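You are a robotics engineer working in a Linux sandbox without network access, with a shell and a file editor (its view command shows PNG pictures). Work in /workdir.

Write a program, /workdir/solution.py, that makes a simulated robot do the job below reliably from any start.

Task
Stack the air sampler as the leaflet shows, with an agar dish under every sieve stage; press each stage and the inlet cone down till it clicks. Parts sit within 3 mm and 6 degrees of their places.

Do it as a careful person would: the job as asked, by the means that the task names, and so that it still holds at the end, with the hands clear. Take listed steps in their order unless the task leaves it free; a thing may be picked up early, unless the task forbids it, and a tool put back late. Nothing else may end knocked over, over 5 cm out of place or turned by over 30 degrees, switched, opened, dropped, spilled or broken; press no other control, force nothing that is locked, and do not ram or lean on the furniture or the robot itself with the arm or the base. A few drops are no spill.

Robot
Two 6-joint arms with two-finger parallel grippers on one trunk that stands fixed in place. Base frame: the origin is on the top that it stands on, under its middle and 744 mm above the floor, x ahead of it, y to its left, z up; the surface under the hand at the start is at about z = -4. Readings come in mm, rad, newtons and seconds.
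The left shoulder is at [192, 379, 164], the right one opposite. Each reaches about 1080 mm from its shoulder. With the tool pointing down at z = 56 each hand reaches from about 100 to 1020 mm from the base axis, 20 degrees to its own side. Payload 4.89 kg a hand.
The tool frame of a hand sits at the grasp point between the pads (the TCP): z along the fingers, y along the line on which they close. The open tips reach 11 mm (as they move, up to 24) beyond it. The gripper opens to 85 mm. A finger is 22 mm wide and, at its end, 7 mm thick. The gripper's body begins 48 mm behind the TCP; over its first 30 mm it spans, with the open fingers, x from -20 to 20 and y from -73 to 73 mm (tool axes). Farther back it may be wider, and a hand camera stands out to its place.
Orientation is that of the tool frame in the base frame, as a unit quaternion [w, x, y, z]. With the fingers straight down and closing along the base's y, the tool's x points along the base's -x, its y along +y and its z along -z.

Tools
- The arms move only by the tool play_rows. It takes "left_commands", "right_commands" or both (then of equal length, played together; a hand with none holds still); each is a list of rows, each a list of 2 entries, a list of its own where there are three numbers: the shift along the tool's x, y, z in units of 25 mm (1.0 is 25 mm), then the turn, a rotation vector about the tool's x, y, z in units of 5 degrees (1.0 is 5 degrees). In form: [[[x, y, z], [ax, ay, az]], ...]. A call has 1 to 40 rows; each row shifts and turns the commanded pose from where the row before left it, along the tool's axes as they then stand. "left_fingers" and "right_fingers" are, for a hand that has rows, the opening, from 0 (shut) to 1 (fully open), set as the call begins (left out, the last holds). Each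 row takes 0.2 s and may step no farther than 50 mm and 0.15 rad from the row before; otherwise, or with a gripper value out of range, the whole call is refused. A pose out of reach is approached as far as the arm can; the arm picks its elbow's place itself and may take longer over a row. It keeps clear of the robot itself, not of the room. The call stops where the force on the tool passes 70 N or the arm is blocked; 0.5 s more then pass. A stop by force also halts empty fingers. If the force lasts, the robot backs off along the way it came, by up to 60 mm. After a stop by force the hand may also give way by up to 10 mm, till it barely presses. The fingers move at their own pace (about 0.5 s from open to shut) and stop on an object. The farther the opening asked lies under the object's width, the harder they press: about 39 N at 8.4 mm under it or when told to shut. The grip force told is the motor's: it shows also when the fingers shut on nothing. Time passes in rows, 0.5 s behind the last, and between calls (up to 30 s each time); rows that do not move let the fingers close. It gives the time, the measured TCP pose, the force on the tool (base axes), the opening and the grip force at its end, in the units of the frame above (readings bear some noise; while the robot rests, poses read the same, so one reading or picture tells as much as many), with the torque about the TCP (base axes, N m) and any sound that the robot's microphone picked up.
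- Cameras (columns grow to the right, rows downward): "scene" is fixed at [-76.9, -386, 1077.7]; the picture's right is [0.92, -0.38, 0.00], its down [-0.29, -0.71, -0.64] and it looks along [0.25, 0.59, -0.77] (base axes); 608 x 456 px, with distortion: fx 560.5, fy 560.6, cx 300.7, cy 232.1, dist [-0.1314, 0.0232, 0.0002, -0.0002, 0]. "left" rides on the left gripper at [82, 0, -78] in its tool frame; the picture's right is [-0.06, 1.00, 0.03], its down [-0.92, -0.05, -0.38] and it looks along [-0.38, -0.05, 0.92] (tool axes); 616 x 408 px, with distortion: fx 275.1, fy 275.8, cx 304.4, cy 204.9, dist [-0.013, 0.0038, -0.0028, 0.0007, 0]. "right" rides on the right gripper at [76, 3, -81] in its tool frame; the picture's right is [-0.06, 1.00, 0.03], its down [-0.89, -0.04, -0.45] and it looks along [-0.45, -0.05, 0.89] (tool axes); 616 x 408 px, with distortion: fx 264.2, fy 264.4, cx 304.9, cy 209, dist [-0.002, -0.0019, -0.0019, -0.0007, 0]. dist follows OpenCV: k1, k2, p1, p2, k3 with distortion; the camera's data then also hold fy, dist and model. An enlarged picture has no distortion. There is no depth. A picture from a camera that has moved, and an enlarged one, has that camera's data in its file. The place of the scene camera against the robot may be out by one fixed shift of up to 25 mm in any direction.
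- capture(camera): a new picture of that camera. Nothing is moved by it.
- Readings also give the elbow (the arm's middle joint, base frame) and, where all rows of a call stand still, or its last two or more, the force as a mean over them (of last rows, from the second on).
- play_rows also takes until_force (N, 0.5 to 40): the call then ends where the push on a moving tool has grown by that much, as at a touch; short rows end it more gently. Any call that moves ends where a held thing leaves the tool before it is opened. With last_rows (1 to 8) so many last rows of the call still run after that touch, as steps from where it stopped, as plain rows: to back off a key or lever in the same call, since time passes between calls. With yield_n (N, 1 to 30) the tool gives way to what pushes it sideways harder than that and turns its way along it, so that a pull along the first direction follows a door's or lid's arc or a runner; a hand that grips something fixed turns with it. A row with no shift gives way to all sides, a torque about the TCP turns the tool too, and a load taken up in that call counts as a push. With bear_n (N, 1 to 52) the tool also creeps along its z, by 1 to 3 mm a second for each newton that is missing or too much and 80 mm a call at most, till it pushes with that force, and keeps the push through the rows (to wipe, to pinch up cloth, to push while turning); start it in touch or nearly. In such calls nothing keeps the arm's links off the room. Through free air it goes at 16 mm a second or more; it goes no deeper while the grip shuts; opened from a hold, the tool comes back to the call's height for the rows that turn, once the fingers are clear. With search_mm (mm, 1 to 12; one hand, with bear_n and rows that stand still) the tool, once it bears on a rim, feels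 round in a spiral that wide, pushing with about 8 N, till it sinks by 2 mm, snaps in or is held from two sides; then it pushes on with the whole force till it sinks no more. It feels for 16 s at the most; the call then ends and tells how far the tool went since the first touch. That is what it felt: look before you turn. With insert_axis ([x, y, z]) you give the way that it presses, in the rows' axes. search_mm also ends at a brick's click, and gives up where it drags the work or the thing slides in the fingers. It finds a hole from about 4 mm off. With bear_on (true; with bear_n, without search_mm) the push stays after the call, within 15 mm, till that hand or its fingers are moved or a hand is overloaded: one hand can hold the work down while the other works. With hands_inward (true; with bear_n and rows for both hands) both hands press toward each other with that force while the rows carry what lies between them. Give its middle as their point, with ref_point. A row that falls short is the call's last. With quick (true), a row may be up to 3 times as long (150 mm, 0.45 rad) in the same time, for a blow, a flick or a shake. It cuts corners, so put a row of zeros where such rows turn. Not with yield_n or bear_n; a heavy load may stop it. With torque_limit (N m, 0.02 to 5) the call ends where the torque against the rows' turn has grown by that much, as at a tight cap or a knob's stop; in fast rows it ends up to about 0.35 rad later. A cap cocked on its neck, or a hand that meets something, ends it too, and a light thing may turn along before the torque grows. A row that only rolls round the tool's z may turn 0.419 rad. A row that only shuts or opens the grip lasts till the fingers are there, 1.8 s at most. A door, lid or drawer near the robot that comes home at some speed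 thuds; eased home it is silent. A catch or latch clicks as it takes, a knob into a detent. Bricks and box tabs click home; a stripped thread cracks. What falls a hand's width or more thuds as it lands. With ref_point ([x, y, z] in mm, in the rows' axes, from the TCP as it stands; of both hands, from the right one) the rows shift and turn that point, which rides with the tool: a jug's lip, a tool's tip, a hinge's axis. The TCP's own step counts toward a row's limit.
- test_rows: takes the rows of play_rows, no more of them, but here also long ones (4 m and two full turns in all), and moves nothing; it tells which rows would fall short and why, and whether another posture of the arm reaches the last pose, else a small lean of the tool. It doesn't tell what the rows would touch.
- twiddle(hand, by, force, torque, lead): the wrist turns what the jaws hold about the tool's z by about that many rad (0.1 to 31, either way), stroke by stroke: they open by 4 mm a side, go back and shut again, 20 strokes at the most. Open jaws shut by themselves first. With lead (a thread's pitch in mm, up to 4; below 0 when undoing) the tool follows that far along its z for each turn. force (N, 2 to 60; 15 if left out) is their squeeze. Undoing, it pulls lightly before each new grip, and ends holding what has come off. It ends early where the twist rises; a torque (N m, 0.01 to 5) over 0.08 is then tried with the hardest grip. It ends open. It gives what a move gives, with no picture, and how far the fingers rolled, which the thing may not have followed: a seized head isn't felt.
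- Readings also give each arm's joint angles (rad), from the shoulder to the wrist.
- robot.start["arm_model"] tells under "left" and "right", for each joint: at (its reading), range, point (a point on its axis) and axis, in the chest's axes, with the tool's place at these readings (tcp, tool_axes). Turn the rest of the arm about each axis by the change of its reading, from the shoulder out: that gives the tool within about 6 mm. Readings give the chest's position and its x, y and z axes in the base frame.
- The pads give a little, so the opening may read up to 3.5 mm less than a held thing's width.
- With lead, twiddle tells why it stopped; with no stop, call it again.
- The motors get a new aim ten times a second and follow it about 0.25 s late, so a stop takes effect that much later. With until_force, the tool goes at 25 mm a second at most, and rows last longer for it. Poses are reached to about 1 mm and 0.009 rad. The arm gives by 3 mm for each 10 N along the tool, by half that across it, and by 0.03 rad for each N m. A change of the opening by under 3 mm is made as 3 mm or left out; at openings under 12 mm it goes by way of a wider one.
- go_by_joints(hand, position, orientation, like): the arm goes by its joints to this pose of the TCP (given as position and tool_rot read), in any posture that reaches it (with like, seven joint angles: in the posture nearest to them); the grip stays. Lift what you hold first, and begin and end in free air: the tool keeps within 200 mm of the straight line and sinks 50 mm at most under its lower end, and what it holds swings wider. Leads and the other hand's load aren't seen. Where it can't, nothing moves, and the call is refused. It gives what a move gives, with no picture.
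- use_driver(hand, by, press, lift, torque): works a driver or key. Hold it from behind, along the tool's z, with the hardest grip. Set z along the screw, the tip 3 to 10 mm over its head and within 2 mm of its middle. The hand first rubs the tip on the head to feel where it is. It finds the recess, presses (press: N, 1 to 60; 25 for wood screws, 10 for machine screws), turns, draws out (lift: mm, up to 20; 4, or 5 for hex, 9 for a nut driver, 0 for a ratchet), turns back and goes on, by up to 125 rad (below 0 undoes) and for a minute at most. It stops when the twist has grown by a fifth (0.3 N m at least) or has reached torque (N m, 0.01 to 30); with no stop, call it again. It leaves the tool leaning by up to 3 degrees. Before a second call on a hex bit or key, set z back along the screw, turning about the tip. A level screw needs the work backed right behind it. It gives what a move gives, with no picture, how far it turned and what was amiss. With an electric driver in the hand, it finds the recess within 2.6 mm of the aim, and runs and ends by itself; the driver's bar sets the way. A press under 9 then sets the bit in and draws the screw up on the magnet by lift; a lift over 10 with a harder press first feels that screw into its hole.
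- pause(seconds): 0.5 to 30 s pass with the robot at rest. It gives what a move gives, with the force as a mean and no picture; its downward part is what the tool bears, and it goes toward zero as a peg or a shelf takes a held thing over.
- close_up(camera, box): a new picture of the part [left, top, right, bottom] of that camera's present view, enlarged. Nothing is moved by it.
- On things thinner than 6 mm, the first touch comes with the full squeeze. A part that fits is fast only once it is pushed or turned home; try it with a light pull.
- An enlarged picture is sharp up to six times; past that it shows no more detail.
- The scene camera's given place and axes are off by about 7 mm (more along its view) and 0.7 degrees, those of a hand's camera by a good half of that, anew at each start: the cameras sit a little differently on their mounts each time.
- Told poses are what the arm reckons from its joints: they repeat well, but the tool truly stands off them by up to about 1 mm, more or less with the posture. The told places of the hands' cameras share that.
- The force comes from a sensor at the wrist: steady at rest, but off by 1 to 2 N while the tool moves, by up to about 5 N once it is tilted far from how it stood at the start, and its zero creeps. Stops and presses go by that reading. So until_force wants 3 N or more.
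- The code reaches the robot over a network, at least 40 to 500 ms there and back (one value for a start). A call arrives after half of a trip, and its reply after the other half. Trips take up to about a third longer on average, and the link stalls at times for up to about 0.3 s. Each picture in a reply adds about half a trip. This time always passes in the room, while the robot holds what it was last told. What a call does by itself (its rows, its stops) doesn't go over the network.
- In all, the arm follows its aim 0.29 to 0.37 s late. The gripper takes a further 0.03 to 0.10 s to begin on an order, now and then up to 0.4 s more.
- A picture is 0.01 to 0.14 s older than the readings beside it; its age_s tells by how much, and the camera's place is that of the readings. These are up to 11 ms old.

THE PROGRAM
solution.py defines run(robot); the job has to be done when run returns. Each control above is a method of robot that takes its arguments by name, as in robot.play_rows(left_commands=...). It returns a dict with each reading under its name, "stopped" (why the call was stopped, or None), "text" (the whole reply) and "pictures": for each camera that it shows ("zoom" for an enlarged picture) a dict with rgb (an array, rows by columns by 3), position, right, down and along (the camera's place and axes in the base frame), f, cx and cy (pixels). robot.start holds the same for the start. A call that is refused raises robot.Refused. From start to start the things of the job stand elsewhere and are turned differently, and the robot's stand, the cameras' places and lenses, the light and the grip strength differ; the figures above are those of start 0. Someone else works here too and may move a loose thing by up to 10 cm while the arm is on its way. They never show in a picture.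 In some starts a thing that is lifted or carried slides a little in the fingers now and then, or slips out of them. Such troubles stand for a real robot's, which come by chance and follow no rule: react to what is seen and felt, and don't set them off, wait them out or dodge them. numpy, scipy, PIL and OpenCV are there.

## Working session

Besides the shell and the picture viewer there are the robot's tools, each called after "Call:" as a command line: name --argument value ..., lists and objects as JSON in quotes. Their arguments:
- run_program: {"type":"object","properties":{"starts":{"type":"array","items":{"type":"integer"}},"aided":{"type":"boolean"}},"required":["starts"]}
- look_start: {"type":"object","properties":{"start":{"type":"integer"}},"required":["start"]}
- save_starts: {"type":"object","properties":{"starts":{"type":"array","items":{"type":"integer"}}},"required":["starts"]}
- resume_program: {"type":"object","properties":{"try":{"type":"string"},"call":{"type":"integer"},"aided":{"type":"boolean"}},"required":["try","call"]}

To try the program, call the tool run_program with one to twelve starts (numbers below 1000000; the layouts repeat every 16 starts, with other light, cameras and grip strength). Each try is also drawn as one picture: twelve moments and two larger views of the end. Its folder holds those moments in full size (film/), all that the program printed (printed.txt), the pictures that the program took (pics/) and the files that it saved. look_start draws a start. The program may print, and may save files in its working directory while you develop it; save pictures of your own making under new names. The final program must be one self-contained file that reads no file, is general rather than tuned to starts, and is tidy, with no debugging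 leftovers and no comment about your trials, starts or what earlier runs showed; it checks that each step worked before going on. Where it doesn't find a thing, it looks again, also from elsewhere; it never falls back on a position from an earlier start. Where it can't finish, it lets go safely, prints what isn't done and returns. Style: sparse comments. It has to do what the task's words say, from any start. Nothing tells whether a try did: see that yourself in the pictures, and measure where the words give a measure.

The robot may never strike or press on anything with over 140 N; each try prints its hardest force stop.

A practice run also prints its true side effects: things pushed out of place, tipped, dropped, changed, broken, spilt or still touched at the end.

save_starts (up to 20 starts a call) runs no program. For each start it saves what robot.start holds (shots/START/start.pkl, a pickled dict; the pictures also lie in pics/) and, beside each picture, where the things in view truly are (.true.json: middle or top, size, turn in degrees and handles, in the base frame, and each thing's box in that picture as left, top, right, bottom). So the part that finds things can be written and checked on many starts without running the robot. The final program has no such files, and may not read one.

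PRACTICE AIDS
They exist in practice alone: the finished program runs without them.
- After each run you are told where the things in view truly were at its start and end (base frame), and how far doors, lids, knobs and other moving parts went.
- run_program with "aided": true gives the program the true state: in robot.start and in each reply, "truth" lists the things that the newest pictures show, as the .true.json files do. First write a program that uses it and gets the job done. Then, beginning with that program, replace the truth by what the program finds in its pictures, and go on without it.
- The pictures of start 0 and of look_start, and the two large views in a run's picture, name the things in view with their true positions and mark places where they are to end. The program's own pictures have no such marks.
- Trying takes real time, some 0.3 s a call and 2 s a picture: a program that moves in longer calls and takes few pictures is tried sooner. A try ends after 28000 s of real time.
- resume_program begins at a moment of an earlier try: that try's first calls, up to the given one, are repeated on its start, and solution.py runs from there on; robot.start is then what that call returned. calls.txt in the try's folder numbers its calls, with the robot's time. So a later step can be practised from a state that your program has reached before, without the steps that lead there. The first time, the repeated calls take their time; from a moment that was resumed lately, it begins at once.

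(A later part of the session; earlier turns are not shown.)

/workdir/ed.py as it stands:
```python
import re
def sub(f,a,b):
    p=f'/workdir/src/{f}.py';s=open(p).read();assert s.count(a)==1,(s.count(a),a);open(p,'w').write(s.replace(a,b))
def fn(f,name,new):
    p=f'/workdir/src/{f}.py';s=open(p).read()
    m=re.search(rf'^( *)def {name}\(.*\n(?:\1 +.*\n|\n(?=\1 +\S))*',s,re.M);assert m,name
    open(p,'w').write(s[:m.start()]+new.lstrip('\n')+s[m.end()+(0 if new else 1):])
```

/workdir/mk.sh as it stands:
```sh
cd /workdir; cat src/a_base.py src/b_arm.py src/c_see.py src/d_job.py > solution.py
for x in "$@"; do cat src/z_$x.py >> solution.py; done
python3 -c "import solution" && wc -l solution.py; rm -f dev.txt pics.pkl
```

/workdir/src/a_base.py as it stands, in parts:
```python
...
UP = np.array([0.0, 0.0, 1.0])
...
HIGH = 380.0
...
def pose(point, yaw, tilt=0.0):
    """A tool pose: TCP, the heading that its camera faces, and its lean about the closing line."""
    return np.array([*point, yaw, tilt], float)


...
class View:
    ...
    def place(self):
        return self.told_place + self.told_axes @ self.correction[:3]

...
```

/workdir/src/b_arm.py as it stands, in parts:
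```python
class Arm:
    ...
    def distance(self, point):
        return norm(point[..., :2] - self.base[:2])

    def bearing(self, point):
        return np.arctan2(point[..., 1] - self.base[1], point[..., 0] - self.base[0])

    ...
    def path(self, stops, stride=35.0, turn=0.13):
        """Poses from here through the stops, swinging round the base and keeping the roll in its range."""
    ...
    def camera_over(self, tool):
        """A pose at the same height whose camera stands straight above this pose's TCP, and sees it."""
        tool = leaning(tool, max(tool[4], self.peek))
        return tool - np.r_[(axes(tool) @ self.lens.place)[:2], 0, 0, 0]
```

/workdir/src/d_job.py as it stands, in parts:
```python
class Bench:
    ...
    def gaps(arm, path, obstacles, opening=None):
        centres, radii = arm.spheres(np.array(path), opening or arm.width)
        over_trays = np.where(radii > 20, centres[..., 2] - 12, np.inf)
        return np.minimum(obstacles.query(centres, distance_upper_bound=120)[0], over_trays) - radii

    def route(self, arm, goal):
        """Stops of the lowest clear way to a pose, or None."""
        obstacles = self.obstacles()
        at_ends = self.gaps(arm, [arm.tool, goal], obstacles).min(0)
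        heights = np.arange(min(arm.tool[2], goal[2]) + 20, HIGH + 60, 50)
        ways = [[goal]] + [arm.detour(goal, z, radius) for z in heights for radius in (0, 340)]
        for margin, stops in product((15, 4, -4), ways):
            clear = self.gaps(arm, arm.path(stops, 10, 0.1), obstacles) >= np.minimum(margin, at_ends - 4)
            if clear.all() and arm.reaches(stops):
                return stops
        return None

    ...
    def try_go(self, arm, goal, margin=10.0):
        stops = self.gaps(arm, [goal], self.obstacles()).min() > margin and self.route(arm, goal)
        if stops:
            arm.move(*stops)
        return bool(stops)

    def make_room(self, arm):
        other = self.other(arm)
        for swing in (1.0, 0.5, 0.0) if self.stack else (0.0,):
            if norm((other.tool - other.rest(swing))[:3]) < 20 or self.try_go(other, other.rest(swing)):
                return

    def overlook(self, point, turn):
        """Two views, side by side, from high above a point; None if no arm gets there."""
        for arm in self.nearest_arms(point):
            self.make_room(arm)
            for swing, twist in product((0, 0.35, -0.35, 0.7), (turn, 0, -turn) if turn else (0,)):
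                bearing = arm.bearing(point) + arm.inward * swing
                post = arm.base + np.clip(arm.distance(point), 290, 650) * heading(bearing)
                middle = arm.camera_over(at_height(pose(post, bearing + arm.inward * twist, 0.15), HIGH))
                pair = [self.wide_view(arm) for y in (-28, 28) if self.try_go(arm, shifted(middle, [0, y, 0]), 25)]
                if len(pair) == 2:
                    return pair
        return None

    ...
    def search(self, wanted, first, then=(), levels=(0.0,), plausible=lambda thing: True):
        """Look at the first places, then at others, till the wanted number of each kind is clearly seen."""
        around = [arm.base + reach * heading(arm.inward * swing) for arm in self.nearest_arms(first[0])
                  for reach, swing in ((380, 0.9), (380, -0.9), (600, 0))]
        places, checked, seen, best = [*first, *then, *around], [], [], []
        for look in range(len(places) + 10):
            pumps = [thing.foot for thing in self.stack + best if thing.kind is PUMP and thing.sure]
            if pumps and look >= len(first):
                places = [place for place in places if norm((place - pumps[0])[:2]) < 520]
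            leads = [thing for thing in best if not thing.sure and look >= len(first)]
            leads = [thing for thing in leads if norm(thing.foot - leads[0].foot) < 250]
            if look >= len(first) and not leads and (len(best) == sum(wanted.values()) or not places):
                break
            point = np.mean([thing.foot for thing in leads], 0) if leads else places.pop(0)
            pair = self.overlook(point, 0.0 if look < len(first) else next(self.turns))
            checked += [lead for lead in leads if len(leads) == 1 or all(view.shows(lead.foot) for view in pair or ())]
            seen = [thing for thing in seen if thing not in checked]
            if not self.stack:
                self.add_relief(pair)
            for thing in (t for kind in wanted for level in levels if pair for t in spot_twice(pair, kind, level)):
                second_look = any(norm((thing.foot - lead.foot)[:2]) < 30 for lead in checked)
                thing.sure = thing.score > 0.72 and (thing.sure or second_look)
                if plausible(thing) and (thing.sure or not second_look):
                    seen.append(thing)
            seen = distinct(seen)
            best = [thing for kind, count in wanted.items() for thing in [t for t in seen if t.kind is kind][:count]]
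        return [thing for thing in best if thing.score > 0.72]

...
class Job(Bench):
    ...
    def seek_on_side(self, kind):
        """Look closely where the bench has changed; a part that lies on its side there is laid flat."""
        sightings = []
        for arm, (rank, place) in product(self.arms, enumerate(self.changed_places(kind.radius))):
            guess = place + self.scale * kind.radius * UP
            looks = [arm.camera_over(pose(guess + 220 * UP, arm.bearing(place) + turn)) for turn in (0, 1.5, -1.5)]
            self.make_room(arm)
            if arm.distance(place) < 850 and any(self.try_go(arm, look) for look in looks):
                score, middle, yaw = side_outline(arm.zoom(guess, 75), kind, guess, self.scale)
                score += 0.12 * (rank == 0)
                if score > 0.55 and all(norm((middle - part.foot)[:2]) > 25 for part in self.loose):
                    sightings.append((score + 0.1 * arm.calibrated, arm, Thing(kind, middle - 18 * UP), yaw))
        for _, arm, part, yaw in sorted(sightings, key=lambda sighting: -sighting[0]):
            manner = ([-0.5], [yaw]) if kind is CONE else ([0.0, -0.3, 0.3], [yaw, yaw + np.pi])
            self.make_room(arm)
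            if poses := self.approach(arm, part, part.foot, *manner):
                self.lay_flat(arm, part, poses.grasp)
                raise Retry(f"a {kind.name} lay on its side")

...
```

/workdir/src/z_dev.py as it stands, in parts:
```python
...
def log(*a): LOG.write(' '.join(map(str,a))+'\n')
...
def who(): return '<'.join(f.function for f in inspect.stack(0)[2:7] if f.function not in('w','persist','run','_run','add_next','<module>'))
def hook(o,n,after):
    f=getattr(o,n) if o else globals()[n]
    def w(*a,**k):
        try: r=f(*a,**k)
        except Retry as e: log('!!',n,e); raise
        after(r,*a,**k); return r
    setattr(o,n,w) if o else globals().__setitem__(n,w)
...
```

```bash
cd /workdir && cat > p37.py <<'E'
from ed import *
sub('d_job','product((15, 4, -4), ways)','product((15, 4), ways)')
sub('d_job','''            self.make_room(arm)
            for swing, twist in''','''            self.make_room(arm)
            lean = np.interp(arm.distance(point), [120, 250], [0.42, 0.15])
            for swing, twist in''')
sub('d_job','bearing + arm.inward * twist, 0.15), HIGH))','bearing + arm.inward * twist, lean), HIGH))')
sub('d_job','((380, 0.9), (380, -0.9), (600, 0))','((140, 0), (380, 0.9), (380, -0.9), (600, 0))')
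sub('d_job','''            looks = [arm.camera_over(pose(guess + 220 * UP, arm.bearing(place) + turn)) for turn in (0, 1.5, -1.5)]
            self.make_room(arm)
            if arm.distance(place) < 850 and any(self.try_go(arm, look) for look in looks):''','''            looks = [arm.camera_over(pose([*place[:2], HIGH], arm.bearing(place) + turn)) for turn in (0, 1.5, -1.5)]
            self.make_room(arm)
            if arm.distance(place) < 780 and any(self.try_go(arm, look, 25) for look in looks):''')
E
python3 p37.py; cat >> src/z_dev.py <<'E'
def routed(r,j,a,g):
    if not r: return log('NOROUTE',who(),a.tool,g)
    sc=cKDTree(np.r_[j.scenery,[-1000*UP]]); m=j.gaps(a,a.path(r,10,.1),sc).min(); e=j.gaps(a,[a.tool,g],sc).min()
    if m<14: log('TIGHTWAY',who(),round(m,1),round(e,1),a.tool,g)
hook(Bench,'route',routed)
E
sh mk.sh dev; cat src/z_edge.py
```

```text
1360 solution.py

def stand(r,j):
    a=j.builder
    if len(j.to_do) in(12,3,1):
        name=j.to_do[0][1];p=next((p for p in j.loose if p.name==name),None)
        if not p: return
        try:
            j.make_room(a)
            poses=j.relocate(p,tilts=[FULL_LEAN],swing=-np.pi/2)
            j.pick(a,p,j.take_aim(a,p,poses))
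            h=np.array([0,0,16.]);j.go(a,shifted(leaning(shifted(a.tool,h),FULL_LEAN-np.pi/2),-h));a.feel(at_height(a.tool,p.foot[2]+12));a.fingers(j.width(p)+14);a.load=None
            a.move(shifted(a.tool,[0,0,-70]));j.tried.pop();log('STOOD',name)
        except Retry as e: log('STANDFAIL',e)
        j.unsure=True
hook(Job,'add_next',stand)
```

Call:
run_program --starts '[409,425,441,412,415,406]'

```text
start 409: the program ran to its end; ended at 1511 s after 3602 calls; force stops 1, the hardest at 70 N; side effects: none; picture: runs/035_start409/film.png
truly, at the start (base frame, mm): small agar dish middle [201.0, -307.0, 1.0], turned -26.0 degrees; small agar dish middle [178.0, -426.0, 1.0], turned -32.0 degrees; small agar dish middle [258.0, -291.0, 1.0], turned -80.0 degrees; small agar dish middle [279.0, -427.0, 1.0], turned 138.0 degrees; small agar dish middle [357.0, -292.0, 1.0], turned 65.0 degrees; small agar dish middle [359.0, -414.0, 1.0], turned -176.0 degrees; purple sieve stage middle [331.0, 297.0, 7.0], turned -112.0 degrees; blue sieve stage middle [315.0, 200.0, 7.0], turned 44.0 degrees; green sieve stage middle [397.0, 199.0, 7.0], turned 85.0 degrees; yellow sieve stage middle [203.0, 196.0, 7.0], turned -151.0 degrees; orange sieve stage middle [215.0, 326.0, 7.0], turned 53.0 degrees; red sieve stage middle [438.0, 280.0, 7.0], turned 126.0 degrees; inlet cone middle [420.0, -365.0, 22.0], turned 113.0 degrees; sampler leaflet middle [611.0, -17.0, 122.0], turned -91.0 degrees; air sampler pump middle [354.0, -19.0, 22.0], turned -91.0 degrees; blue plug middle [550.0, -515.0, -2.0], turned -177.0 degrees
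truly, at the end (base frame, mm): small agar dish middle [277.0, -166.0, -3.0], turned -152.0 degrees; small agar dish middle [178.0, -426.0, 1.0], turned -32.0 degrees; small agar dish middle [354.0, -18.0, 94.0], turned -28.0 degrees; small agar dish middle [354.0, -19.0, 114.0], turned -117.0 degrees; small agar dish middle [354.0, -19.0, 55.0], turned 118.0 degrees; small agar dish middle [354.0, -18.0, 74.0], turned -28.0 degrees; purple sieve stage middle [354.0, -19.0, 61.0], turned -112.0 degrees; blue sieve stage middle [354.0, -19.0, 80.0], turned 44.0 degrees; green sieve stage middle [354.0, -19.0, 100.0], turned 81.0 degrees; yellow sieve stage middle [354.0, -19.0, 120.0], turned -106.0 degrees; orange sieve stage middle [215.0, 326.0, 7.0], turned 53.0 degrees; red sieve stage middle [438.0, 280.0, 7.0], turned 126.0 degrees; inlet cone middle [420.0, -365.0, 22.0], turned 113.0 degrees; bench fermenter middle [511.0, -660.0, 72.0], turned 83.0 degrees; teal t-shirt middle [493.0, 608.0, 41.0], its own corners (two of the hem, then the upper outer ends) [[338.0, 555.0, 38.0], [333.0, 647.0, 40.0], [433.0, 705.0, 40.0], [443.0, 505.0, 40.0]], the middle of its top edge [309.0, 599.0, 32.0], 28% lying open; folded teal t-shirt middle [479.0, 603.0, 20.0], turned 94.0 degrees

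start 425: the program ran to its end; ended at 846 s after 992 calls; force stops 0; side effects: none; picture: runs/035_start425/film.png
truly, at the start (base frame, mm): small agar dish middle [201.0, -307.0, 1.0], turned -26.0 degrees; small agar dish middle [178.0, -426.0, 1.0], turned -32.0 degrees; small agar dish middle [258.0, -291.0, 1.0], turned -80.0 degrees; small agar dish middle [279.0, -427.0, 1.0], turned 138.0 degrees; small agar dish middle [357.0, -292.0, 1.0], turned 65.0 degrees; small agar dish middle [359.0, -414.0, 1.0], turned -176.0 degrees; purple sieve stage middle [331.0, 297.0, 7.0], turned -112.0 degrees; blue sieve stage middle [315.0, 200.0, 7.0], turned 44.0 degrees; green sieve stage middle [397.0, 199.0, 7.0], turned 85.0 degrees; yellow sieve stage middle [203.0, 196.0, 7.0], turned -151.0 degrees; orange sieve stage middle [215.0, 326.0, 7.0], turned 53.0 degrees; red sieve stage middle [438.0, 280.0, 7.0], turned 126.0 degrees; inlet cone middle [420.0, -365.0, 22.0], turned 113.0 degrees; sampler leaflet middle [611.0, -17.0, 122.0], turned -91.0 degrees; bench fermenter middle [511.0, -660.0, 72.0], turned 83.0 degrees; blue plug middle [550.0, -515.0, -2.0], turned -177.0 degrees
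truly, at the end (base frame, mm): small agar dish middle [355.0, -18.0, 134.0], turned -26.0 degrees; small agar dish middle [355.0, -19.0, 154.0], turned -72.0 degrees; purple sieve stage middle [354.0, -19.0, 61.0], turned -112.0 degrees; blue sieve stage middle [354.0, -19.0, 80.0], turned 59.0 degrees; green sieve stage middle [354.0, -19.0, 100.0], turned 84.0 degrees; yellow sieve stage middle [354.0, -19.0, 120.0], turned -105.0 degrees; orange sieve stage middle [354.0, -19.0, 140.0], turned -142.0 degrees; red sieve stage middle [354.0, -19.0, 160.0], turned 172.0 degrees; inlet cone middle [354.0, -19.0, 195.0], turned 162.0 degrees; air sampler pump middle [354.0, -19.0, 22.0], turned -91.0 degrees; sampler leaflet middle [611.0, -17.0, 122.0], turned -91.0 degrees; teal t-shirt middle [493.0, 608.0, 41.0], its own corners (two of the hem, then the upper outer ends) [[338.0, 555.0, 38.0], [333.0, 647.0, 40.0], [433.0, 705.0, 40.0], [443.0, 505.0, 40.0]], the middle of its top edge [309.0, 599.0, 32.0], 28% lying open; folded teal t-shirt middle [479.0, 603.0, 20.0], turned 94.0 degrees

start 441: the program ran to its end; ended at 2685 s after 4232 calls; force stops 0; side effects: none; picture: runs/035_start441/film.png
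truly, at the start (base frame, mm): small agar dish middle [258.0, -291.0, 1.0], turned -80.0 degrees; small agar dish middle [279.0, -427.0, 1.0], turned 138.0 degrees; small agar dish middle [357.0, -292.0, 1.0], turned 65.0 degrees; small agar dish middle [359.0, -414.0, 1.0], turned -176.0 degrees; purple sieve stage middle [331.0, 297.0, 7.0], turned -112.0 degrees; blue sieve stage middle [315.0, 200.0, 7.0], turned 44.0 degrees; green sieve stage middle [397.0, 199.0, 7.0], turned 85.0 degrees; yellow sieve stage middle [203.0, 196.0, 7.0], turned -151.0 degrees; orange sieve stage middle [215.0, 326.0, 7.0], turned 53.0 degrees; red sieve stage middle [438.0, 280.0, 7.0], turned 126.0 degrees; inlet cone middle [420.0, -365.0, 22.0], turned 113.0 degrees; bench fermenter middle [511.0, -660.0, 72.0], turned 83.0 degrees; blue plug middle [550.0, -515.0, -2.0], turned -177.0 degrees; yellow plug middle [581.0, -514.0, -2.0], turned -177.0 degrees; sampler leaflet middle [611.0, -17.0, 122.0], turned -91.0 degrees; red plug middle [616.0, -512.0, -2.0], turned -177.0 degrees
truly, at the end (base frame, mm): small agar dish middle [354.0, -19.0, 134.0], turned -26.0 degrees; small agar dish middle [178.0, -426.0, 1.0], turned -32.0 degrees; purple sieve stage middle [354.0, -19.0, 61.0], turned -127.0 degrees; blue sieve stage middle [354.0, -19.0, 81.0], turned 40.0 degrees; green sieve stage middle [354.0, -19.0, 100.0], turned 84.0 degrees; yellow sieve stage middle [354.0, -19.0, 120.0], turned -106.0 degrees; orange sieve stage middle [354.0, -19.0, 140.0], turned -112.0 degrees; red sieve stage middle [438.0, 280.0, 7.0], turned 126.0 degrees; inlet cone middle [420.0, -365.0, 22.0], turned 113.0 degrees; bench fermenter middle [511.0, -660.0, 72.0], turned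 83.0 degrees; teal t-shirt middle [493.0, 608.0, 41.0], its own corners (two of the hem, then the upper outer ends) [[338.0, 555.0, 38.0], [333.0, 647.0, 40.0], [433.0, 705.0, 40.0], [443.0, 505.0, 40.0]], the middle of its top edge [309.0, 599.0, 32.0], 28% lying open; folded teal t-shirt middle [479.0, 603.0, 20.0], turned 94.0 degrees

start 412: the program ran to its end; ended at 892 s after 800 calls; force stops 0; side effects: none; picture: runs/035_start412/film.png
truly, at the start (base frame, mm): small agar dish middle [427.0, -216.0, 2.0], turned 118.0 degrees; small agar dish middle [346.0, -157.0, 2.0], turned -105.0 degrees; small agar dish middle [361.0, -252.0, 2.0], turned -170.0 degrees; small agar dish middle [292.0, -212.0, 2.0], turned -131.0 degrees; small agar dish middle [298.0, -328.0, 2.0], turned -101.0 degrees; small agar dish middle [245.0, -272.0, 2.0], turned 17.0 degrees; purple sieve stage middle [857.0, -624.0, 8.0], turned 130.0 degrees; blue sieve stage middle [695.0, -651.0, 8.0], turned -133.0 degrees; green sieve stage middle [787.0, -713.0, 8.0], turned 95.0 degrees; yellow sieve stage middle [651.0, -731.0, 8.0], turned 43.0 degrees; orange sieve stage middle [727.0, -799.0, 8.0], turned 73.0 degrees; red sieve stage middle [778.0, -566.0, 8.0], turned -149.0 degrees; inlet cone middle [245.0, -348.0, 22.0], turned 113.0 degrees; sampler leaflet middle [286.0, -630.0, 115.0], turned 132.0 degrees; air sampler pump middle [511.0, -497.0, 22.0], turned 128.0 degrees; agar tray middle [312.0, -256.0, 0.0], turned 139.0 degrees
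truly, at the end (base frame, mm): small agar dish middle [512.0, -498.0, 52.0], turned -165.0 degrees; purple sieve stage middle [511.0, -497.0, 58.0], turned 55.0 degrees; blue sieve stage middle [511.0, -497.0, 76.0], turned -133.0 degrees; green sieve stage middle [511.0, -497.0, 95.0], turned 95.0 degrees; yellow sieve stage middle [511.0, -497.0, 113.0], turned 59.0 degrees; orange sieve stage middle [511.0, -497.0, 132.0], turned 89.0 degrees; red sieve stage middle [511.0, -497.0, 150.0], turned 137.0 degrees; inlet cone middle [511.0, -497.0, 183.0], turned -171.0 degrees; air sampler pump middle [511.0, -497.0, 22.0], turned 128.0 degrees; sampler leaflet middle [286.0, -630.0, 115.0], turned 132.0 degrees

start 415: the program ran to its end; ended at 1136 s after 933 calls; force stops 0; side effects: none; picture: runs/035_start415/film.png
truly, at the start (base frame, mm): small agar dish middle [204.0, -421.0, 8.0], turned 171.0 degrees; small agar dish middle [199.0, -517.0, 8.0], turned 37.0 degrees; small agar dish middle [269.0, -403.0, 8.0], turned 81.0 degrees; small agar dish middle [320.0, -508.0, 8.0], turned -27.0 degrees; small agar dish middle [380.0, -392.0, 8.0], turned -5.0 degrees; small agar dish middle [404.0, -495.0, 8.0], turned 14.0 degrees; purple sieve stage middle [219.0, 271.0, 14.0], turned 84.0 degrees; blue sieve stage middle [193.0, 178.0, 14.0], turned -48.0 degrees; green sieve stage middle [321.0, 217.0, 14.0], turned -166.0 degrees; yellow sieve stage middle [420.0, 175.0, 14.0], turned -110.0 degrees; orange sieve stage middle [315.0, 134.0, 14.0], turned -157.0 degrees; red sieve stage middle [439.0, 109.0, 14.0], turned 58.0 degrees; inlet cone middle [442.0, -437.0, 29.0], turned 8.0 degrees; air sampler pump middle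 [352.0, -129.0, 29.0], turned -92.0 degrees; sampler leaflet middle [625.0, -87.0, 129.0], turned -83.0 degrees; sieve tray middle [320.0, 193.0, 4.0], turned -104.0 degrees
truly, at the end (base frame, mm): small agar dish middle [352.0, -127.0, 160.0], turned -161.0 degrees; small agar dish middle [351.0, -126.0, 81.0], turned 10.0 degrees; small agar dish middle [351.0, -126.0, 61.0], turned 149.0 degrees; purple sieve stage middle [351.0, -127.0, 67.0], turned 98.0 degrees; blue sieve stage middle [351.0, -127.0, 87.0], turned -19.0 degrees; green sieve stage middle [351.0, -127.0, 106.0], turned 165.0 degrees; yellow sieve stage middle [351.0, -127.0, 126.0], turned -156.0 degrees; orange sieve stage middle [351.0, -127.0, 146.0], turned -172.0 degrees; red sieve stage middle [351.0, -127.0, 166.0], turned 88.0 degrees; inlet cone middle [351.0, -127.0, 201.0], turned 53.0 degrees; air sampler pump middle [351.0, -127.0, 29.0], turned -92.0 degrees; sampler leaflet middle [625.0, -87.0, 129.0], turned -83.0 degrees

start 406: the program ran to its end; ended at 743 s after 746 calls; force stops 0; side effects: none; picture: runs/035_start406/film.png
truly, at the start (base frame, mm): small agar dish middle [131.0, 187.0, 8.0], turned -28.0 degrees; small agar dish middle [129.0, 73.0, 8.0], turned -119.0 degrees; small agar dish middle [213.0, 188.0, 8.0], turned -167.0 degrees; small agar dish middle [235.0, 54.0, 8.0], turned -85.0 degrees; small agar dish middle [309.0, 186.0, 8.0], turned -104.0 degrees; small agar dish middle [299.0, 86.0, 8.0], turned -9.0 degrees; purple sieve stage middle [243.0, 770.0, 13.0], turned -40.0 degrees; blue sieve stage middle [321.0, 746.0, 13.0], turned 150.0 degrees; green sieve stage middle [253.0, 650.0, 13.0], turned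 -75.0 degrees; yellow sieve stage middle [364.0, 683.0, 13.0], turned -124.0 degrees; orange sieve stage middle [152.0, 747.0, 13.0], turned -37.0 degrees; red sieve stage middle [149.0, 623.0, 13.0], turned -13.0 degrees; inlet cone middle [352.0, 114.0, 27.0], turned 28.0 degrees; blue plug middle [496.0, -84.0, 5.0], turned -177.0 degrees; yellow plug middle [529.0, -82.0, 5.0], turned -177.0 degrees; sampler leaflet middle [572.0, 340.0, 120.0], turned -90.0 degrees
truly, at the end (base frame, mm): small agar dish middle [307.0, 407.0, 150.0], turned 17.0 degrees; purple sieve stage middle [307.0, 408.0, 62.0], turned -130.0 degrees; blue sieve stage middle [307.0, 408.0, 81.0], turned 90.0 degrees; green sieve stage middle [307.0, 408.0, 99.0], turned -120.0 degrees; yellow sieve stage middle [307.0, 408.0, 118.0], turned 177.0 degrees; orange sieve stage middle [307.0, 408.0, 137.0], turned -113.0 degrees; red sieve stage middle [307.0, 408.0, 155.0], turned -117.0 degrees; inlet cone middle [307.0, 408.0, 188.0], turned 88.0 degrees; air sampler pump middle [307.0, 408.0, 26.0], turned -67.0 degrees; sampler leaflet middle [572.0, 340.0, 120.0], turned -90.0 degrees
```

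```bash
cd /workdir && for s in 409 425 441 412 415 406; do echo == $s; grep -E "^(PRINT|NOROUTE|TIGHTWAY)" runs/035_start$s/dev.txt | cut -c1-170 | uniq -c | head -22; done
```

```text
== 409
      1 PRINT Trouble: stopped in row 3 (right hand): the held thing left the tool; the commanded pose is now the measured one.
      1 PRINT Trouble: stopped in row 1 (right hand): the held thing left the tool; the commanded pose is now the measured one.
     10 PRINT Trouble: the dish is out of reach.
      1 PRINT Stopped, as a step keeps failing. Not stacked: dish, orange, dish, red, cone.
== 425
      1 PRINT Trouble: stopped in row 9 (right hand): the held thing left the tool; the commanded pose is now the measured one.
      1 PRINT The sampler is stacked.
== 441
     12 PRINT Trouble: the dish is out of reach.
      1 PRINT Stopped, as a step keeps failing. Not stacked: dish, red, cone.
== 412
      1 PRINT The sampler is stacked.
== 415
      1 PRINT Trouble: the dish is not where it was.
      1 PRINT The sampler is stacked.
== 406
      1 PRINT The sampler is stacked.
```

```bash
cd /workdir && f=runs/035_start441/dev.txt; n=$(grep -n "out of reach" $f | grep PRINT | head -1 | cut -d: -f1); sed -n "$((n-45)),$((n))p" $f | grep -v "^ spot" | cut -c1-260 | uniq | tail -40; echo; grep -h "APPR right dish" runs/035_start425/dev.txt | tail -9
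```

```text
  NOREACH l <genexpr><approach<relocate<choose 5 [ 177.05 -425.54   60.58    5.76    0.8 ] left hand would fall short: row 16, 17, 18, 19, 20, 21, 22, 23, 24, 25, 26, 27 (row 16: joint 3 at its end (1 is at the shoulder); short by 23.0 mm and 0.017 rad; no cle
  NOREACH l <genexpr><approach<relocate<choose 7 [ 177.05 -425.54   60.58    5.76    0.8 ] left hand would fall short: row 16, 17, 18, 19, 20, 21, 22, 23, 24, 25, 26, 27, 28, 29, 30, 31, 32 (row 16: joint 3 at its end (1 is at the shoulder); short by 47.0 mm a
  NOREACH l <genexpr><approach<relocate<choose 5 [ 178.02 -423.2    60.58    6.02    0.8 ] left hand would fall short: row 18, 19, 20, 21, 22, 23, 24, 25, 26, 27 (row 18: joint 3 at its end (1 is at the shoulder); short by 98.0 mm and 0.07 rad; no clear postur
  NOREACH l <genexpr><approach<relocate<choose 7 [ 178.02 -423.2    60.58    6.02    0.8 ] left hand would fall short: row 16, 17, 18, 19, 20, 21, 22, 23, 24, 25, 26, 27, 28, 29, 30, 31 (row 16: joint 3 at its end (1 is at the shoulder); short by 35.0 mm and 0
  NOREACH l <genexpr><approach<relocate<choose 5 [ 168.67 -430.41   60.58    4.71    0.8 ] left hand would fall short: row 15, 16, 17, 18, 19, 20, 21, 22, 23, 24, 25, 26, 27 (row 15: joint 3 at its end (1 is at the shoulder); short by 45.0 mm and 0.07 rad; no 
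  NOREACH l <genexpr><approach<relocate<choose 7 [ 168.67 -430.41   60.58    4.71    0.8 ] left hand would fall short: row 15, 16, 17, 18, 19, 20, 21, 22, 23, 24, 25, 26, 27, 28, 29, 30, 31, 32 (row 15: joint 3 at its end (1 is at the shoulder); short by 22.0 
  NOREACH l <genexpr><approach<relocate<choose 5 [ 178.35 -420.68   60.58    0.      0.8 ] left hand would fall short: row 18, 19, 20, 21, 22, 23, 24, 25, 26, 27 (row 18: the arm would meet the other arm; short by 11.0 mm and 0.0 rad; no clear posture reaches 
  NOREACH l <genexpr><approach<relocate<choose 7 [ 178.35 -420.68   60.58    0.      0.8 ] left hand would fall short: row 18, 19, 20, 21, 22, 23, 24, 25, 26, 27, 28, 29, 30, 31 (row 18: joint 3 at its end (1 is at the shoulder); short by 74.0 mm and 0.052 rad
  NOREACH l <genexpr><approach<relocate<choose 5 [ 178.01 -418.16   60.58    0.26    0.8 ] left hand would fall short: row 18, 19, 20, 21, 22, 23, 24, 25, 26, 27 (row 18: the arm would meet the other arm; short by 14.0 mm and 0.0 rad; no clear posture reaches 
  NOREACH l <genexpr><approach<relocate<choose 7 [ 178.01 -418.16   60.58    0.26    0.8 ] left hand would fall short: row 19, 20, 21, 22, 23, 24, 25, 26, 27, 28, 29, 30, 31 (row 19: the arm would meet the other arm; short by 9.0 mm and 0.0 rad; no clear postu
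  NOREACH l <genexpr><approach<relocate<choose 5 [ 166.17 -430.07   60.58    4.45    0.8 ] left hand would fall short: row 15, 16, 17, 18, 19, 20, 21, 22, 23, 24, 25, 26, 27 (row 15: joint 3 at its end (1 is at the shoulder); short by 21.0 mm and 0.035 rad; no
  NOREACH l <genexpr><approach<relocate<choose 7 [ 166.17 -430.07   60.58    4.45    0.8 ] left hand would fall short: row 15, 16, 17, 18, 19, 20, 21, 22, 23, 24, 25, 26, 27, 28, 29, 30, 31, 32 (row 15: joint 3 at its end (1 is at the shoulder); short by 8.0 m
  NOREACH l <genexpr><approach<relocate<choose 5 [ 177.05 -415.81   60.58    0.52    0.8 ] left hand would fall short: row 18, 19, 20, 21, 22, 23, 24, 25, 26, 27 (row 18: the arm would meet the other arm; short by 17.0 mm and 0.0 rad; no clear posture reaches 
  NOREACH l <genexpr><approach<relocate<choose 7 [ 177.05 -415.81   60.58    0.52    0.8 ] left hand would fall short: row 19, 20, 21, 22, 23, 24, 25, 26, 27, 28, 29, 30, 31 (row 19: the arm would meet the other arm; short by 19.0 mm and 0.0 rad; no clear post
  NOREACH l <genexpr><approach<relocate<choose 5 [ 163.83 -429.1    60.58    4.19    0.8 ] left hand would fall short: row 16, 17, 18, 19, 20, 21, 22, 23, 24, 25, 26, 27 (row 16: joint 3 at its end (1 is at the shoulder); short by 69.0 mm and 0.105 rad; no cle
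  NOREACH l <genexpr><approach<relocate<choose 7 [ 163.83 -429.1    60.58    4.19    0.8 ] left hand would fall short: row 15, 16, 17, 18, 19, 20, 21, 22, 23, 24, 25, 26, 27, 28, 29, 30, 31 (row 15: joint 3 at its end (1 is at the shoulder); short by 34.0 mm a
  NOREACH l <genexpr><approach<relocate<choose 5 [ 168.66 -410.94   60.58    1.57    0.8 ] left hand would fall short: row 17, 18, 19, 20, 21, 22, 23, 24, 25, 26 (row 17: the arm would meet the other arm; short by 30.0 mm and 0.017 rad; no clear posture reache
  NOREACH l <genexpr><approach<relocate<choose 7 [ 168.66 -410.94   60.58    1.57    0.8 ] left hand would fall short: row 19, 20, 21, 22, 23, 24, 25, 26, 27, 28, 29, 30, 31 (row 19: the arm would meet the other arm; short by 42.0 mm and 0.017 rad; no clear po
  NOREACH l <genexpr><approach<relocate<choose 5 [ 161.82 -413.78   60.58    2.36    0.8 ] left hand would fall short: row 16, 17, 18, 19, 20, 21, 22, 23, 24, 25, 26 (row 16: the arm would meet the other arm; short by 48.0 mm and 0.122 rad; no clear posture re
  NOREACH l <genexpr><approach<relocate<choose 7 [ 161.82 -413.78   60.58    2.36    0.8 ] left hand would fall short: row 17, 18, 19, 20, 21, 22, 23, 24, 25, 26, 27, 28, 29, 30, 31 (row 17: the arm would meet the other arm; short by 28.0 mm and 0.07 rad; no c
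  NOREACH l <genexpr><approach<relocate<choose 5 [ 175.51 -413.79   60.58    0.79    0.8 ] left hand would fall short: row 17, 18, 19, 20, 21, 22, 23, 24, 25, 26 (row 17: the arm would meet the other arm; short by 12.0 mm and 0.0 rad; no clear posture reaches 
  NOREACH l <genexpr><approach<relocate<choose 7 [ 175.51 -413.79   60.58    0.79    0.8 ] left hand would fall short: row 19, 20, 21, 22, 23, 24, 25, 26, 27, 28, 29, 30, 31 (row 19: the arm would meet the other arm; short by 27.0 mm and 0.017 rad; no clear po
  NOREACH l <genexpr><approach<relocate<choose 5 [ 171.16 -411.27   60.58    1.31    0.8 ] left hand would fall short: row 17, 18, 19, 20, 21, 22, 23, 24, 25, 26 (row 17: the arm would meet the other arm; short by 14.0 mm and 0.0 rad; no clear posture reaches 
  NOREACH l <genexpr><approach<relocate<choose 7 [ 171.16 -411.27   60.58    1.31    0.8 ] left hand would fall short: row 19, 20, 21, 22, 23, 24, 25, 26, 27, 28, 29, 30, 31 (row 19: the arm would meet the other arm; short by 38.0 mm and 0.017 rad; no clear po
  NOREACH l <genexpr><approach<relocate<choose 5 [ 161.83 -427.55   60.58    3.93    0.8 ] left hand would fall short: row 17, 18, 19, 20, 21, 22, 23, 24, 25, 26, 27 (row 17: joint 3 at its end (1 is at the shoulder); short by 83.0 mm and 0.14 rad; no clear po
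  NOREACH l <genexpr><approach<relocate<choose 7 [ 161.83 -427.55   60.58    3.93    0.8 ] left hand would fall short: row 16, 17, 18, 19, 20, 21, 22, 23, 24, 25, 26, 27, 28, 29, 30, 31 (row 16: joint 3 at its end (1 is at the shoulder); short by 81.0 mm and 0
  NOREACH l <genexpr><approach<relocate<choose 5 [ 173.5  -412.24   60.58    1.05    0.8 ] left hand would fall short: row 17, 18, 19, 20, 21, 22, 23, 24, 25, 26 (row 17: the arm would meet the other arm; short by 13.0 mm and 0.0 rad; no clear posture reaches 
  NOREACH l <genexpr><approach<relocate<choose 7 [ 173.5  -412.24   60.58    1.05    0.8 ] left hand would fall short: row 19, 20, 21, 22, 23, 24, 25, 26, 27, 28, 29, 30, 31 (row 19: the arm would meet the other arm; short by 33.0 mm and 0.017 rad; no clear po
  NOREACH l <genexpr><approach<relocate<choose 5 [ 160.28 -415.8    60.58    2.62    0.8 ] left hand would fall short: row 16, 17, 18, 19, 20, 21, 22, 23, 24, 25, 26 (row 16: the arm would meet the other arm; short by 83.0 mm and 0.192 rad; no clear posture re
  NOREACH l <genexpr><approach<relocate<choose 7 [ 160.28 -415.8    60.58    2.62    0.8 ] left hand would fall short: row 17, 18, 19, 20, 21, 22, 23, 24, 25, 26, 27, 28, 29, 30, 31 (row 17: the arm would meet the other arm; short by 27.0 mm and 0.07 rad; no c
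  NOREACH l <genexpr><approach<relocate<choose 5 [ 159.32 -418.14   60.58    2.88    0.8 ] left hand would fall short: row 16, 17, 18, 19, 20, 21, 22, 23, 24, 25, 26 (row 16: the arm would meet the other arm; short by 85.0 mm and 0.175 rad; no clear posture re
  NOREACH l <genexpr><approach<relocate<choose 7 [ 159.32 -418.14   60.58    2.88    0.8 ] left hand would fall short: row 17, 18, 19, 20, 21, 22, 23, 24, 25, 26, 27, 28, 29, 30, 31 (row 17: the arm would meet the other arm; short by 25.0 mm and 0.052 rad; no 
  NOREACH l <genexpr><approach<relocate<choose 5 [ 160.29 -425.53   60.58    3.67    0.8 ] left hand would fall short: row 17, 18, 19, 20, 21, 22, 23, 24, 25, 26, 27 (row 17: the arm would meet the other arm; short by 60.0 mm and 0.122 rad; no clear posture re
  NOREACH l <genexpr><approach<relocate<choose 7 [ 160.29 -425.53   60.58    3.67    0.8 ] left hand would fall short: row 17, 18, 19, 20, 21, 22, 23, 24, 25, 26, 27, 28, 29, 30, 31 (row 17: joint 3 at its end (1 is at the shoulder); short by 72.0 mm and 0.14 
  NOREACH l <genexpr><approach<relocate<choose 5 [ 158.99 -420.66   60.58    3.14    0.8 ] left hand would fall short: row 17, 18, 19, 20, 21, 22, 23, 24, 25, 26, 27 (row 17: the arm would meet the other arm; short by 79.0 mm and 0.157 rad; no clear posture re
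  NOREACH l <genexpr><approach<relocate<choose 7 [ 158.99 -420.66   60.58    3.14    0.8 ] left hand would fall short: row 17, 18, 19, 20, 21, 22, 23, 24, 25, 26, 27, 28, 29, 30, 31 (row 17: the arm would meet the other arm; short by 31.0 mm and 0.07 rad; no c
  NOREACH l <genexpr><approach<relocate<choose 5 [ 159.32 -423.18   60.58    3.4     0.8 ] left hand would fall short: row 17, 18, 19, 20, 21, 22, 23, 24, 25, 26, 27 (row 17: the arm would meet the other arm; short by 75.0 mm and 0.14 rad; no clear posture rea
  NOREACH l <genexpr><approach<relocate<choose 7 [ 159.32 -423.18   60.58    3.4     0.8 ] left hand would fall short: row 17, 18, 19, 20, 21, 22, 23, 24, 25, 26, 27, 28, 29, 30, 31 (row 17: the arm would meet the other arm; short by 22.0 mm and 0.052 rad; no 
APPR left dish None
PRINT Trouble: the dish is out of reach.

APPR right dish None
APPR right dish None
APPR right dish [ 187.68 -426.75   22.69    0.      0.8 ]
APPR right dish [ 265.37 -191.15   18.69    6.02    0.8 ]
APPR right dish [ 187.64 -425.55   22.69    0.      0.8 ]
APPR right dish [ 255.94 -188.62   20.15    0.26    0.  ]
APPR right dish [ 257.36 -190.72   20.15    1.05    0.  ]
APPR right dish [353.81 -18.39 180.24   0.79   0.  ]
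APPR right dish [354.11 -18.57 180.3    0.79   0.  ]
```

```bash
cd /workdir && f=runs/035_start409/dev.txt; grep -n "PRINT" $f | head -4 | cut -c1-50; grep -n "70 N\|passed" $f | cut -c1-300; n=$(grep -n "PRINT" $f | sed -n 2p | cut -d: -f1); m=$(grep -n "PRINT" $f | sed -n 3p | cut -d: -f1);  sed -n "$((n-14)),$((m))p" $f | grep -v "^ spot\|NOREACH\|overlook" | cut -c1-220 | uniq | head -70
```

```text
591:PRINT Trouble: stopped in row 3 (right hand): 
618:PRINT Trouble: stopped in row 1 (right hand): 
920:PRINT Trouble: the dish is out of reach.
1221:PRINT Trouble: the dish is out of reach.
610:  654 r fingers<grip<lift 2  [ 275.3  -165.9    18.7    -0.26   -0.  ] F [ 0.2 -0.2  0.1] w 37.4 12.5 stopped in row 1 (right hand): the force on the tool passed its limit at 70 N (the readings are from after the stop); the commanded pose is now the measured one 
MEAS dish [ 276.21 -165.44   -2.6 ] 
  646 r move<go<take_aim 3  [ 276.2  -165.8    63.2    -0.26   -0.  ] F [ 0.7 -0.7  0. ] w 53.9 0.1  
  647 r move<take_aim 2  [ 276.7  -165.6    37.6    -0.26    0.  ] F [0.  0.3 0.3] w 53.9 0.1  
  651 r feel<straddle 14 {'until_force': 4} [ 277.2  -165.2    11.     -0.26    0.  ] F [-0.5 -0.8  0.7] w 53.9 0.0 stopped in row 14 (right hand): touch; the commanded pose now lies on the row's line, as far along as th
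  652 r move<straddle 1  [ 275.2  -166.     18.3    -0.26   -0.01] F [ 0.7 -0.2 -0.6] w 53.9 0.1  
FLOOR dish -9.21 -6.7
  654 r fingers<grip<lift 2  [ 275.3  -165.9    18.7    -0.26   -0.  ] F [ 0.2 -0.2  0.1] w 37.4 12.5 stopped in row 1 (right hand): the force on the tool passed its limit at 70 N (the readings are from after the stop); 
  655 r fingers<grip<lift 2  [ 275.4  -165.9    18.7    -0.26   -0.01] F [ 0.1 -0.8  0. ] w 37.4 24.1  
  657 r feel<grip<lift 5 {'until_force': 4} [ 275.5  -165.7    26.2    -0.26   -0.01] F [-0.1  0.1 -0.2] w 37.4 23.6  
  659 r move<rise<lift 3  [ 275.3  -166.     60.8    -0.26   -0.01] F [ 0.5 -0.2 -1.6] w 37.4 0.1  
HOLD [-0.51  0.   27.92]
APPR right dish [353.78 -19.09 159.71   0.79   0.  ]
  660 r move<go<carry 16  [ 275.5  -165.2    68.4    -0.26   -0.01] F [-0.3 -0.8  0.6] w 33.6 0.1 stopped in row 1 (right hand): the held thing left the tool; the commanded pose is now the measured one 
!! find_seat stopped in row 1 (right hand): the held thing left the tool; the commanded pose is now the measured one
PRINT Trouble: stopped in row 1 (right hand): the held thing left the tool; the commanded pose is now the measured one.
  662 r move<rise<let_go 4  [ 275.   -165.5   113.2    -0.26   -0.01] F [ 0.4 -0.7 -0.8] w 33.6 0.0  
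SEARCH [('dish', 178, -426, 0.95, 0), ('dish', 277, -169, 0.79, 0)]
APPR right dish None
APPR right dish [ 204.33 -156.48   21.      0.52    0.  ]
BARE [ 204.33 -156.48   -6.6 ]
APPR right dish None
  683 r move<try_go<make_room 20  [ 262.   -732.1   378.2    -0.99    0.01] F [ 0.3 -1.1 -0.3] w 33.6 0.1  
APPR left dish None
PRINT Trouble: the dish is out of reach.
```

```bash
cd /workdir && f=runs/035_start409/dev.txt; sed -n "575,604p;618,800p" $f | grep -v "^ spot\|NOREACH l\|overlook" | sed 's/<genexpr><//; s/right hand would fall short//' | cut -c1-210 | awk '/NOREACH/{n++; if(n>2)next} !/NOREACH/{n=0} {print}' | head -60; echo =====; f=runs/035_start441/dev.txt; n=$(grep -n "out of reach" $f | grep PRINT | head -1 | cut -d: -f1); sed -n "$((n-330)),$((n))p" $f | grep -v "^ spot\|NOREACH l" | sed 's/<genexpr><//; s/right hand would fall short//'| cut -c1-230 | awk '/NOREACH/{n++; if(n>6)next} !/NOREACH/{n=0} {print}' | tail -32
```

```text
  610 r fingers<release<set_down 2  [ 280.4  -168.7    18.5    -1.05    0.3 ] F [-1.  -1.1 -0.2] w 53.5 0.1  
  612 r move<set_down<relocate 3  [ 279.6  -168.4    56.2    -1.05    0.29] F [-0.2 -0.8 -0.3] w 53.5 0.0  
APPR right dish [ 278.06 -164.5    21.      4.97    0.  ]
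  613 r fingers<take_aim 2  [ 279.7  -168.3    56.1    -1.05    0.29] F [-0.2 -0.9 -0.2] w 53.5 0.2  
  615 r move<go<take_aim 3  [ 300.   -229.4    58.6    -1.31    0.13] F [-0.3  0.5 -1.1] w 53.5 0.2  
TRACE 75 dish [ 278.06 -164.5     1.31] [ 278.3  -164.98    1.31] 0.975 [1. 0.]
MEAS dish [ 278.3  -164.98   -6.6 ] 
  617 r move<go<take_aim 3  [ 277.5 -165.2   57.9   -1.3    0. ] F [ 0.3  0.1 -0.2] w 53.5 0.0  
  619 r move<take_aim 2  [ 278.2  -165.1    34.3    -1.31   -0.  ] F [ 0.4 -0.8  0. ] w 53.5 0.0  
  623 r feel<straddle 15 {'until_force': 4} [ 279.4  -165.     10.9    -1.31   -0.  ] F [-0.2 -0.2  0.8] w 53.5 0.0 stopped in row 15 (right hand): touch; the commanded pose now lies on the row's line, as far a
  624 r move<straddle 1  [ 277.9 -165.6   18.3   -1.3   -0. ] F [ 0.6 -0.8 -0.2] w 53.5 0.1  
FLOOR dish -9.39 -2.7
  625 r fingers<grip<lift 2  [ 277.6 -165.5   18.7   -1.3    0. ] F [ 0.3  0.3 -0.7] w 38.1 23.9  
  627 r feel<grip<lift 5 {'until_force': 4} [ 277.3 -165.3   26.1   -1.3    0. ] F [ 0.8  0.  -0.9] w 38.1 23.2  
  629 r move<rise<lift 3  [ 277.7 -165.3   60.9   -1.3   -0. ] F [ 0.5 -0.2 -1.1] w 33.9 0.0 stopped in row 3 (right hand): the held thing left the tool; the commanded pose is now the measured one 
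!! pick stopped in row 3 (right hand): the held thing left the tool; the commanded pose is now the measured one
PRINT Trouble: stopped in row 3 (right hand): the held thing left the tool; the commanded pose is now the measured one.
  631 r move<rise<let_go 4  [ 277.2 -165.3  105.7   -1.3   -0. ] F [ 0.3  0.  -0.6] w 33.9 0.1  
SEARCH [('dish', 178, -426, 0.95, 0), ('dish', 276, -168, 0.8, 0)]
APPR right dish None
APPR right dish [ 276.86 -168.68   25.      6.02    0.  ]
  640 r fingers<take_aim 2  [ 322.1  -188.6   379.5     0.63    0.24] F [ 0.6 -1.2  0.8] w 53.9 0.0  
  644 r move<go<take_aim 10  [ 345.   -183.1    63.2    -0.26    0.13] F [-0.3 -1.   0.6] w 53.9 0.0  
TRACE 79 dish [ 276.86 -168.68    5.31] [ 276.21 -165.44    5.31] 0.951 [1. 0.]
MEAS dish [ 276.21 -165.44   -2.6 ] 
PRINT Trouble: stopped in row 1 (right hand): the held thing left the tool; the commanded pose is now the measured one.
  662 r move<rise<let_go 4  [ 275.   -165.5   113.2    -0.26   -0.01] F [ 0.4 -0.7 -0.8] w 33.6 0.0  
SEARCH [('dish', 178, -426, 0.95, 0), ('dish', 277, -169, 0.79, 0)]
APPR right dish None
APPR right dish [ 204.33 -156.48   21.      0.52    0.  ]
BARE [ 204.33 -156.48   -6.6 ]
APPR right dish None
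APPR right dish None
  NOREACH r approach<relocate<choose 5 [ 177.1  -419.87   61.92    1.05    0.55] : row 6, 7, 8, 9, 10, 11, 12 (row 6: the arm would meet the robot's body; short by 20.0 mm and 0.0 rad; no clear posture reaches 
  NOREACH r approach<relocate<choose 8 [ 177.1  -419.87   61.92    1.05    0.55] : row 13, 14, 15, 16, 17, 18, 19 (row 13: the arm would meet the robot's body; short by 20.0 mm and 0.0 rad; no clear posture rea
APPR right dish None
  NOREACH r approach<relocate<choose 5 [ 182.97 -423.36   60.54    0.26    0.8 ] : row 5, 6, 7, 8, 9, 10, 11, 12, 13 (row 5: the arm would meet the robot's body; short by 6.0 mm and 0.017 rad; no clear posture 
  NOREACH r approach<relocate<choose 8 [ 182.97 -423.36   60.54    0.26    0.8 ] : row 11, 12, 13, 14, 15, 16, 17, 18, 19 (row 11: the arm would meet the robot's body; short by 25.0 mm and 0.0 rad; no clear pos
APPR right dish None
  683 r move<try_go<make_room 20  [ 262.   -732.1   378.2    -0.99    0.01] F [ 0.3 -1.1 -0.3] w 33.6 0.1  
APPR left dish None
APPR left dish None
=====
  940 r fingers<press<finish 2  [399.9   28.1  213.6    0.79   0.09] F [-1.1 -0.5  0.3] w 39.6 0.1  
  942 r move<press<finish 2  [353.8  -18.9  214.2    0.79  -0.  ] F [-0.3  0.   0.6] w 39.6 0.1  
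  943 r move<settle<feel_rim 2  [352.8  -18.4  188.7    0.79   0.  ] F [-0.4 -0.5  0.8] w 39.6 0.0  
  946 r feel<feel_rim 14 {'until_force': 4} [353.2  -18.1  176.     0.79   0.  ] F [-0.7  0.1  1.8] w 39.6 0.0 stopped in row 9 (right hand): touch; the commanded pose now lies on the row's line, as far along as the tool got 
RIM 153.52 over 1.07
  948 r press<finish 6 {'bear_n': 25} [353.4  -17.8  174.9    0.79  -0.01] F [-2.8 -0.3 25.1] w 38.0 7.7  snap
  949 r move<settle<feel_rim 1  [352.6  -18.7  174.8    0.79   0.  ] F [0.3 1.3 3. ] w 39.1 0.0 stopped in row 1 (right hand): the held thing left the tool; the commanded pose is now the measured one 
  950 r move<settle<feel_rim 1  [353.6  -18.4  184.3    0.79   0.  ] F [-0.6 -0.2  0.3] w 39.1 0.0  
  953 r feel<feel_rim 10 {'until_force': 4} [352.9  -18.6  175.     0.79  -0.  ] F [-0.7 -0.4  1.4] w 39.1 0.1 stopped in row 8 (right hand): touch; the commanded pose now lies on the row's line, as far along as the tool got 
RIM 152.46 over 0.07
  954 r move<press<finish 2  [353.2  -19.3  204.8    0.79   0.  ] F [-0.2 -0.2  0.1] w 39.1 0.0  
APPR right dish None
  958 r move<try_go<overlook 8  [ 328.8  -193.7   380.3     0.78    0.15] F [-0.3 -0.4  0.2] w 39.1 0.0  
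  960 r move<try_go<overlook 2  [ 290.3  -153.6   379.7     0.77    0.16] F [-0.4 -1.2  0.1] w 39.1 0.0  
APPR right dish [ 253.34 -188.15   21.03    0.26    0.  ]
BARE [ 253.34 -188.15   -6.54]
APPR right dish None
APPR right dish None
APPR right dish None
  NOREACH r approach<relocate<choose 5 [ 172.74 -420.73   60.58    0.52    0.8 ] : row 5, 6, 7, 8, 9, 10, 11, 12, 13 (row 5: the arm would meet the robot's body; short by 29.0 mm and 0.052 rad; no clear posture reaches the last po
  NOREACH r approach<relocate<choose 8 [ 172.74 -420.73   60.58    0.52    0.8 ] : row 10, 11, 12, 13, 14, 15, 16, 17, 18, 19 (row 10: the arm would meet the robot's body; short by 62.0 mm and 0.0 rad; no clear posture reaches the
  NOREACH r approach<relocate<choose 5 [ 171.19 -418.8    60.58    0.79    0.8 ] : row 5, 6, 7, 8, 9, 10, 11, 12, 13 (row 5: the arm would meet the robot's body; short by 33.0 mm and 0.052 rad; no clear posture reaches the last po
  NOREACH r approach<relocate<choose 8 [ 171.19 -418.8    60.58    0.79    0.8 ] : row 10, 11, 12, 13, 14, 15, 16, 17, 18, 19 (row 10: the arm would meet the robot's body; short by 56.0 mm and 0.0 rad; no clear posture reaches the
  NOREACH r approach<relocate<choose 5 [ 173.71 -422.98   60.58    0.26    0.8 ] : row 5, 6, 7, 8, 9, 10, 11, 12, 13 (row 5: the arm would meet the robot's body; short by 22.0 mm and 0.052 rad; no clear posture reaches the last po
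  NOREACH r approach<relocate<choose 8 [ 173.71 -422.98   60.58    0.26    0.8 ] : row 10, 11, 12, 13, 14, 15, 16, 17, 18, 19 (row 10: the arm would meet the robot's body; short by 61.0 mm and 0.0 rad; no clear posture reaches the
APPR right dish None
  975 r move<try_go<make_room 20  [ 260.2  -731.3   380.4    -1.     -0.01] F [-0.2 -0.3  0.4] w 39.1 0.0  
APPR left dish None
APPR left dish None
APPR left dish None
APPR left dish None
PRINT Trouble: the dish is out of reach.
```

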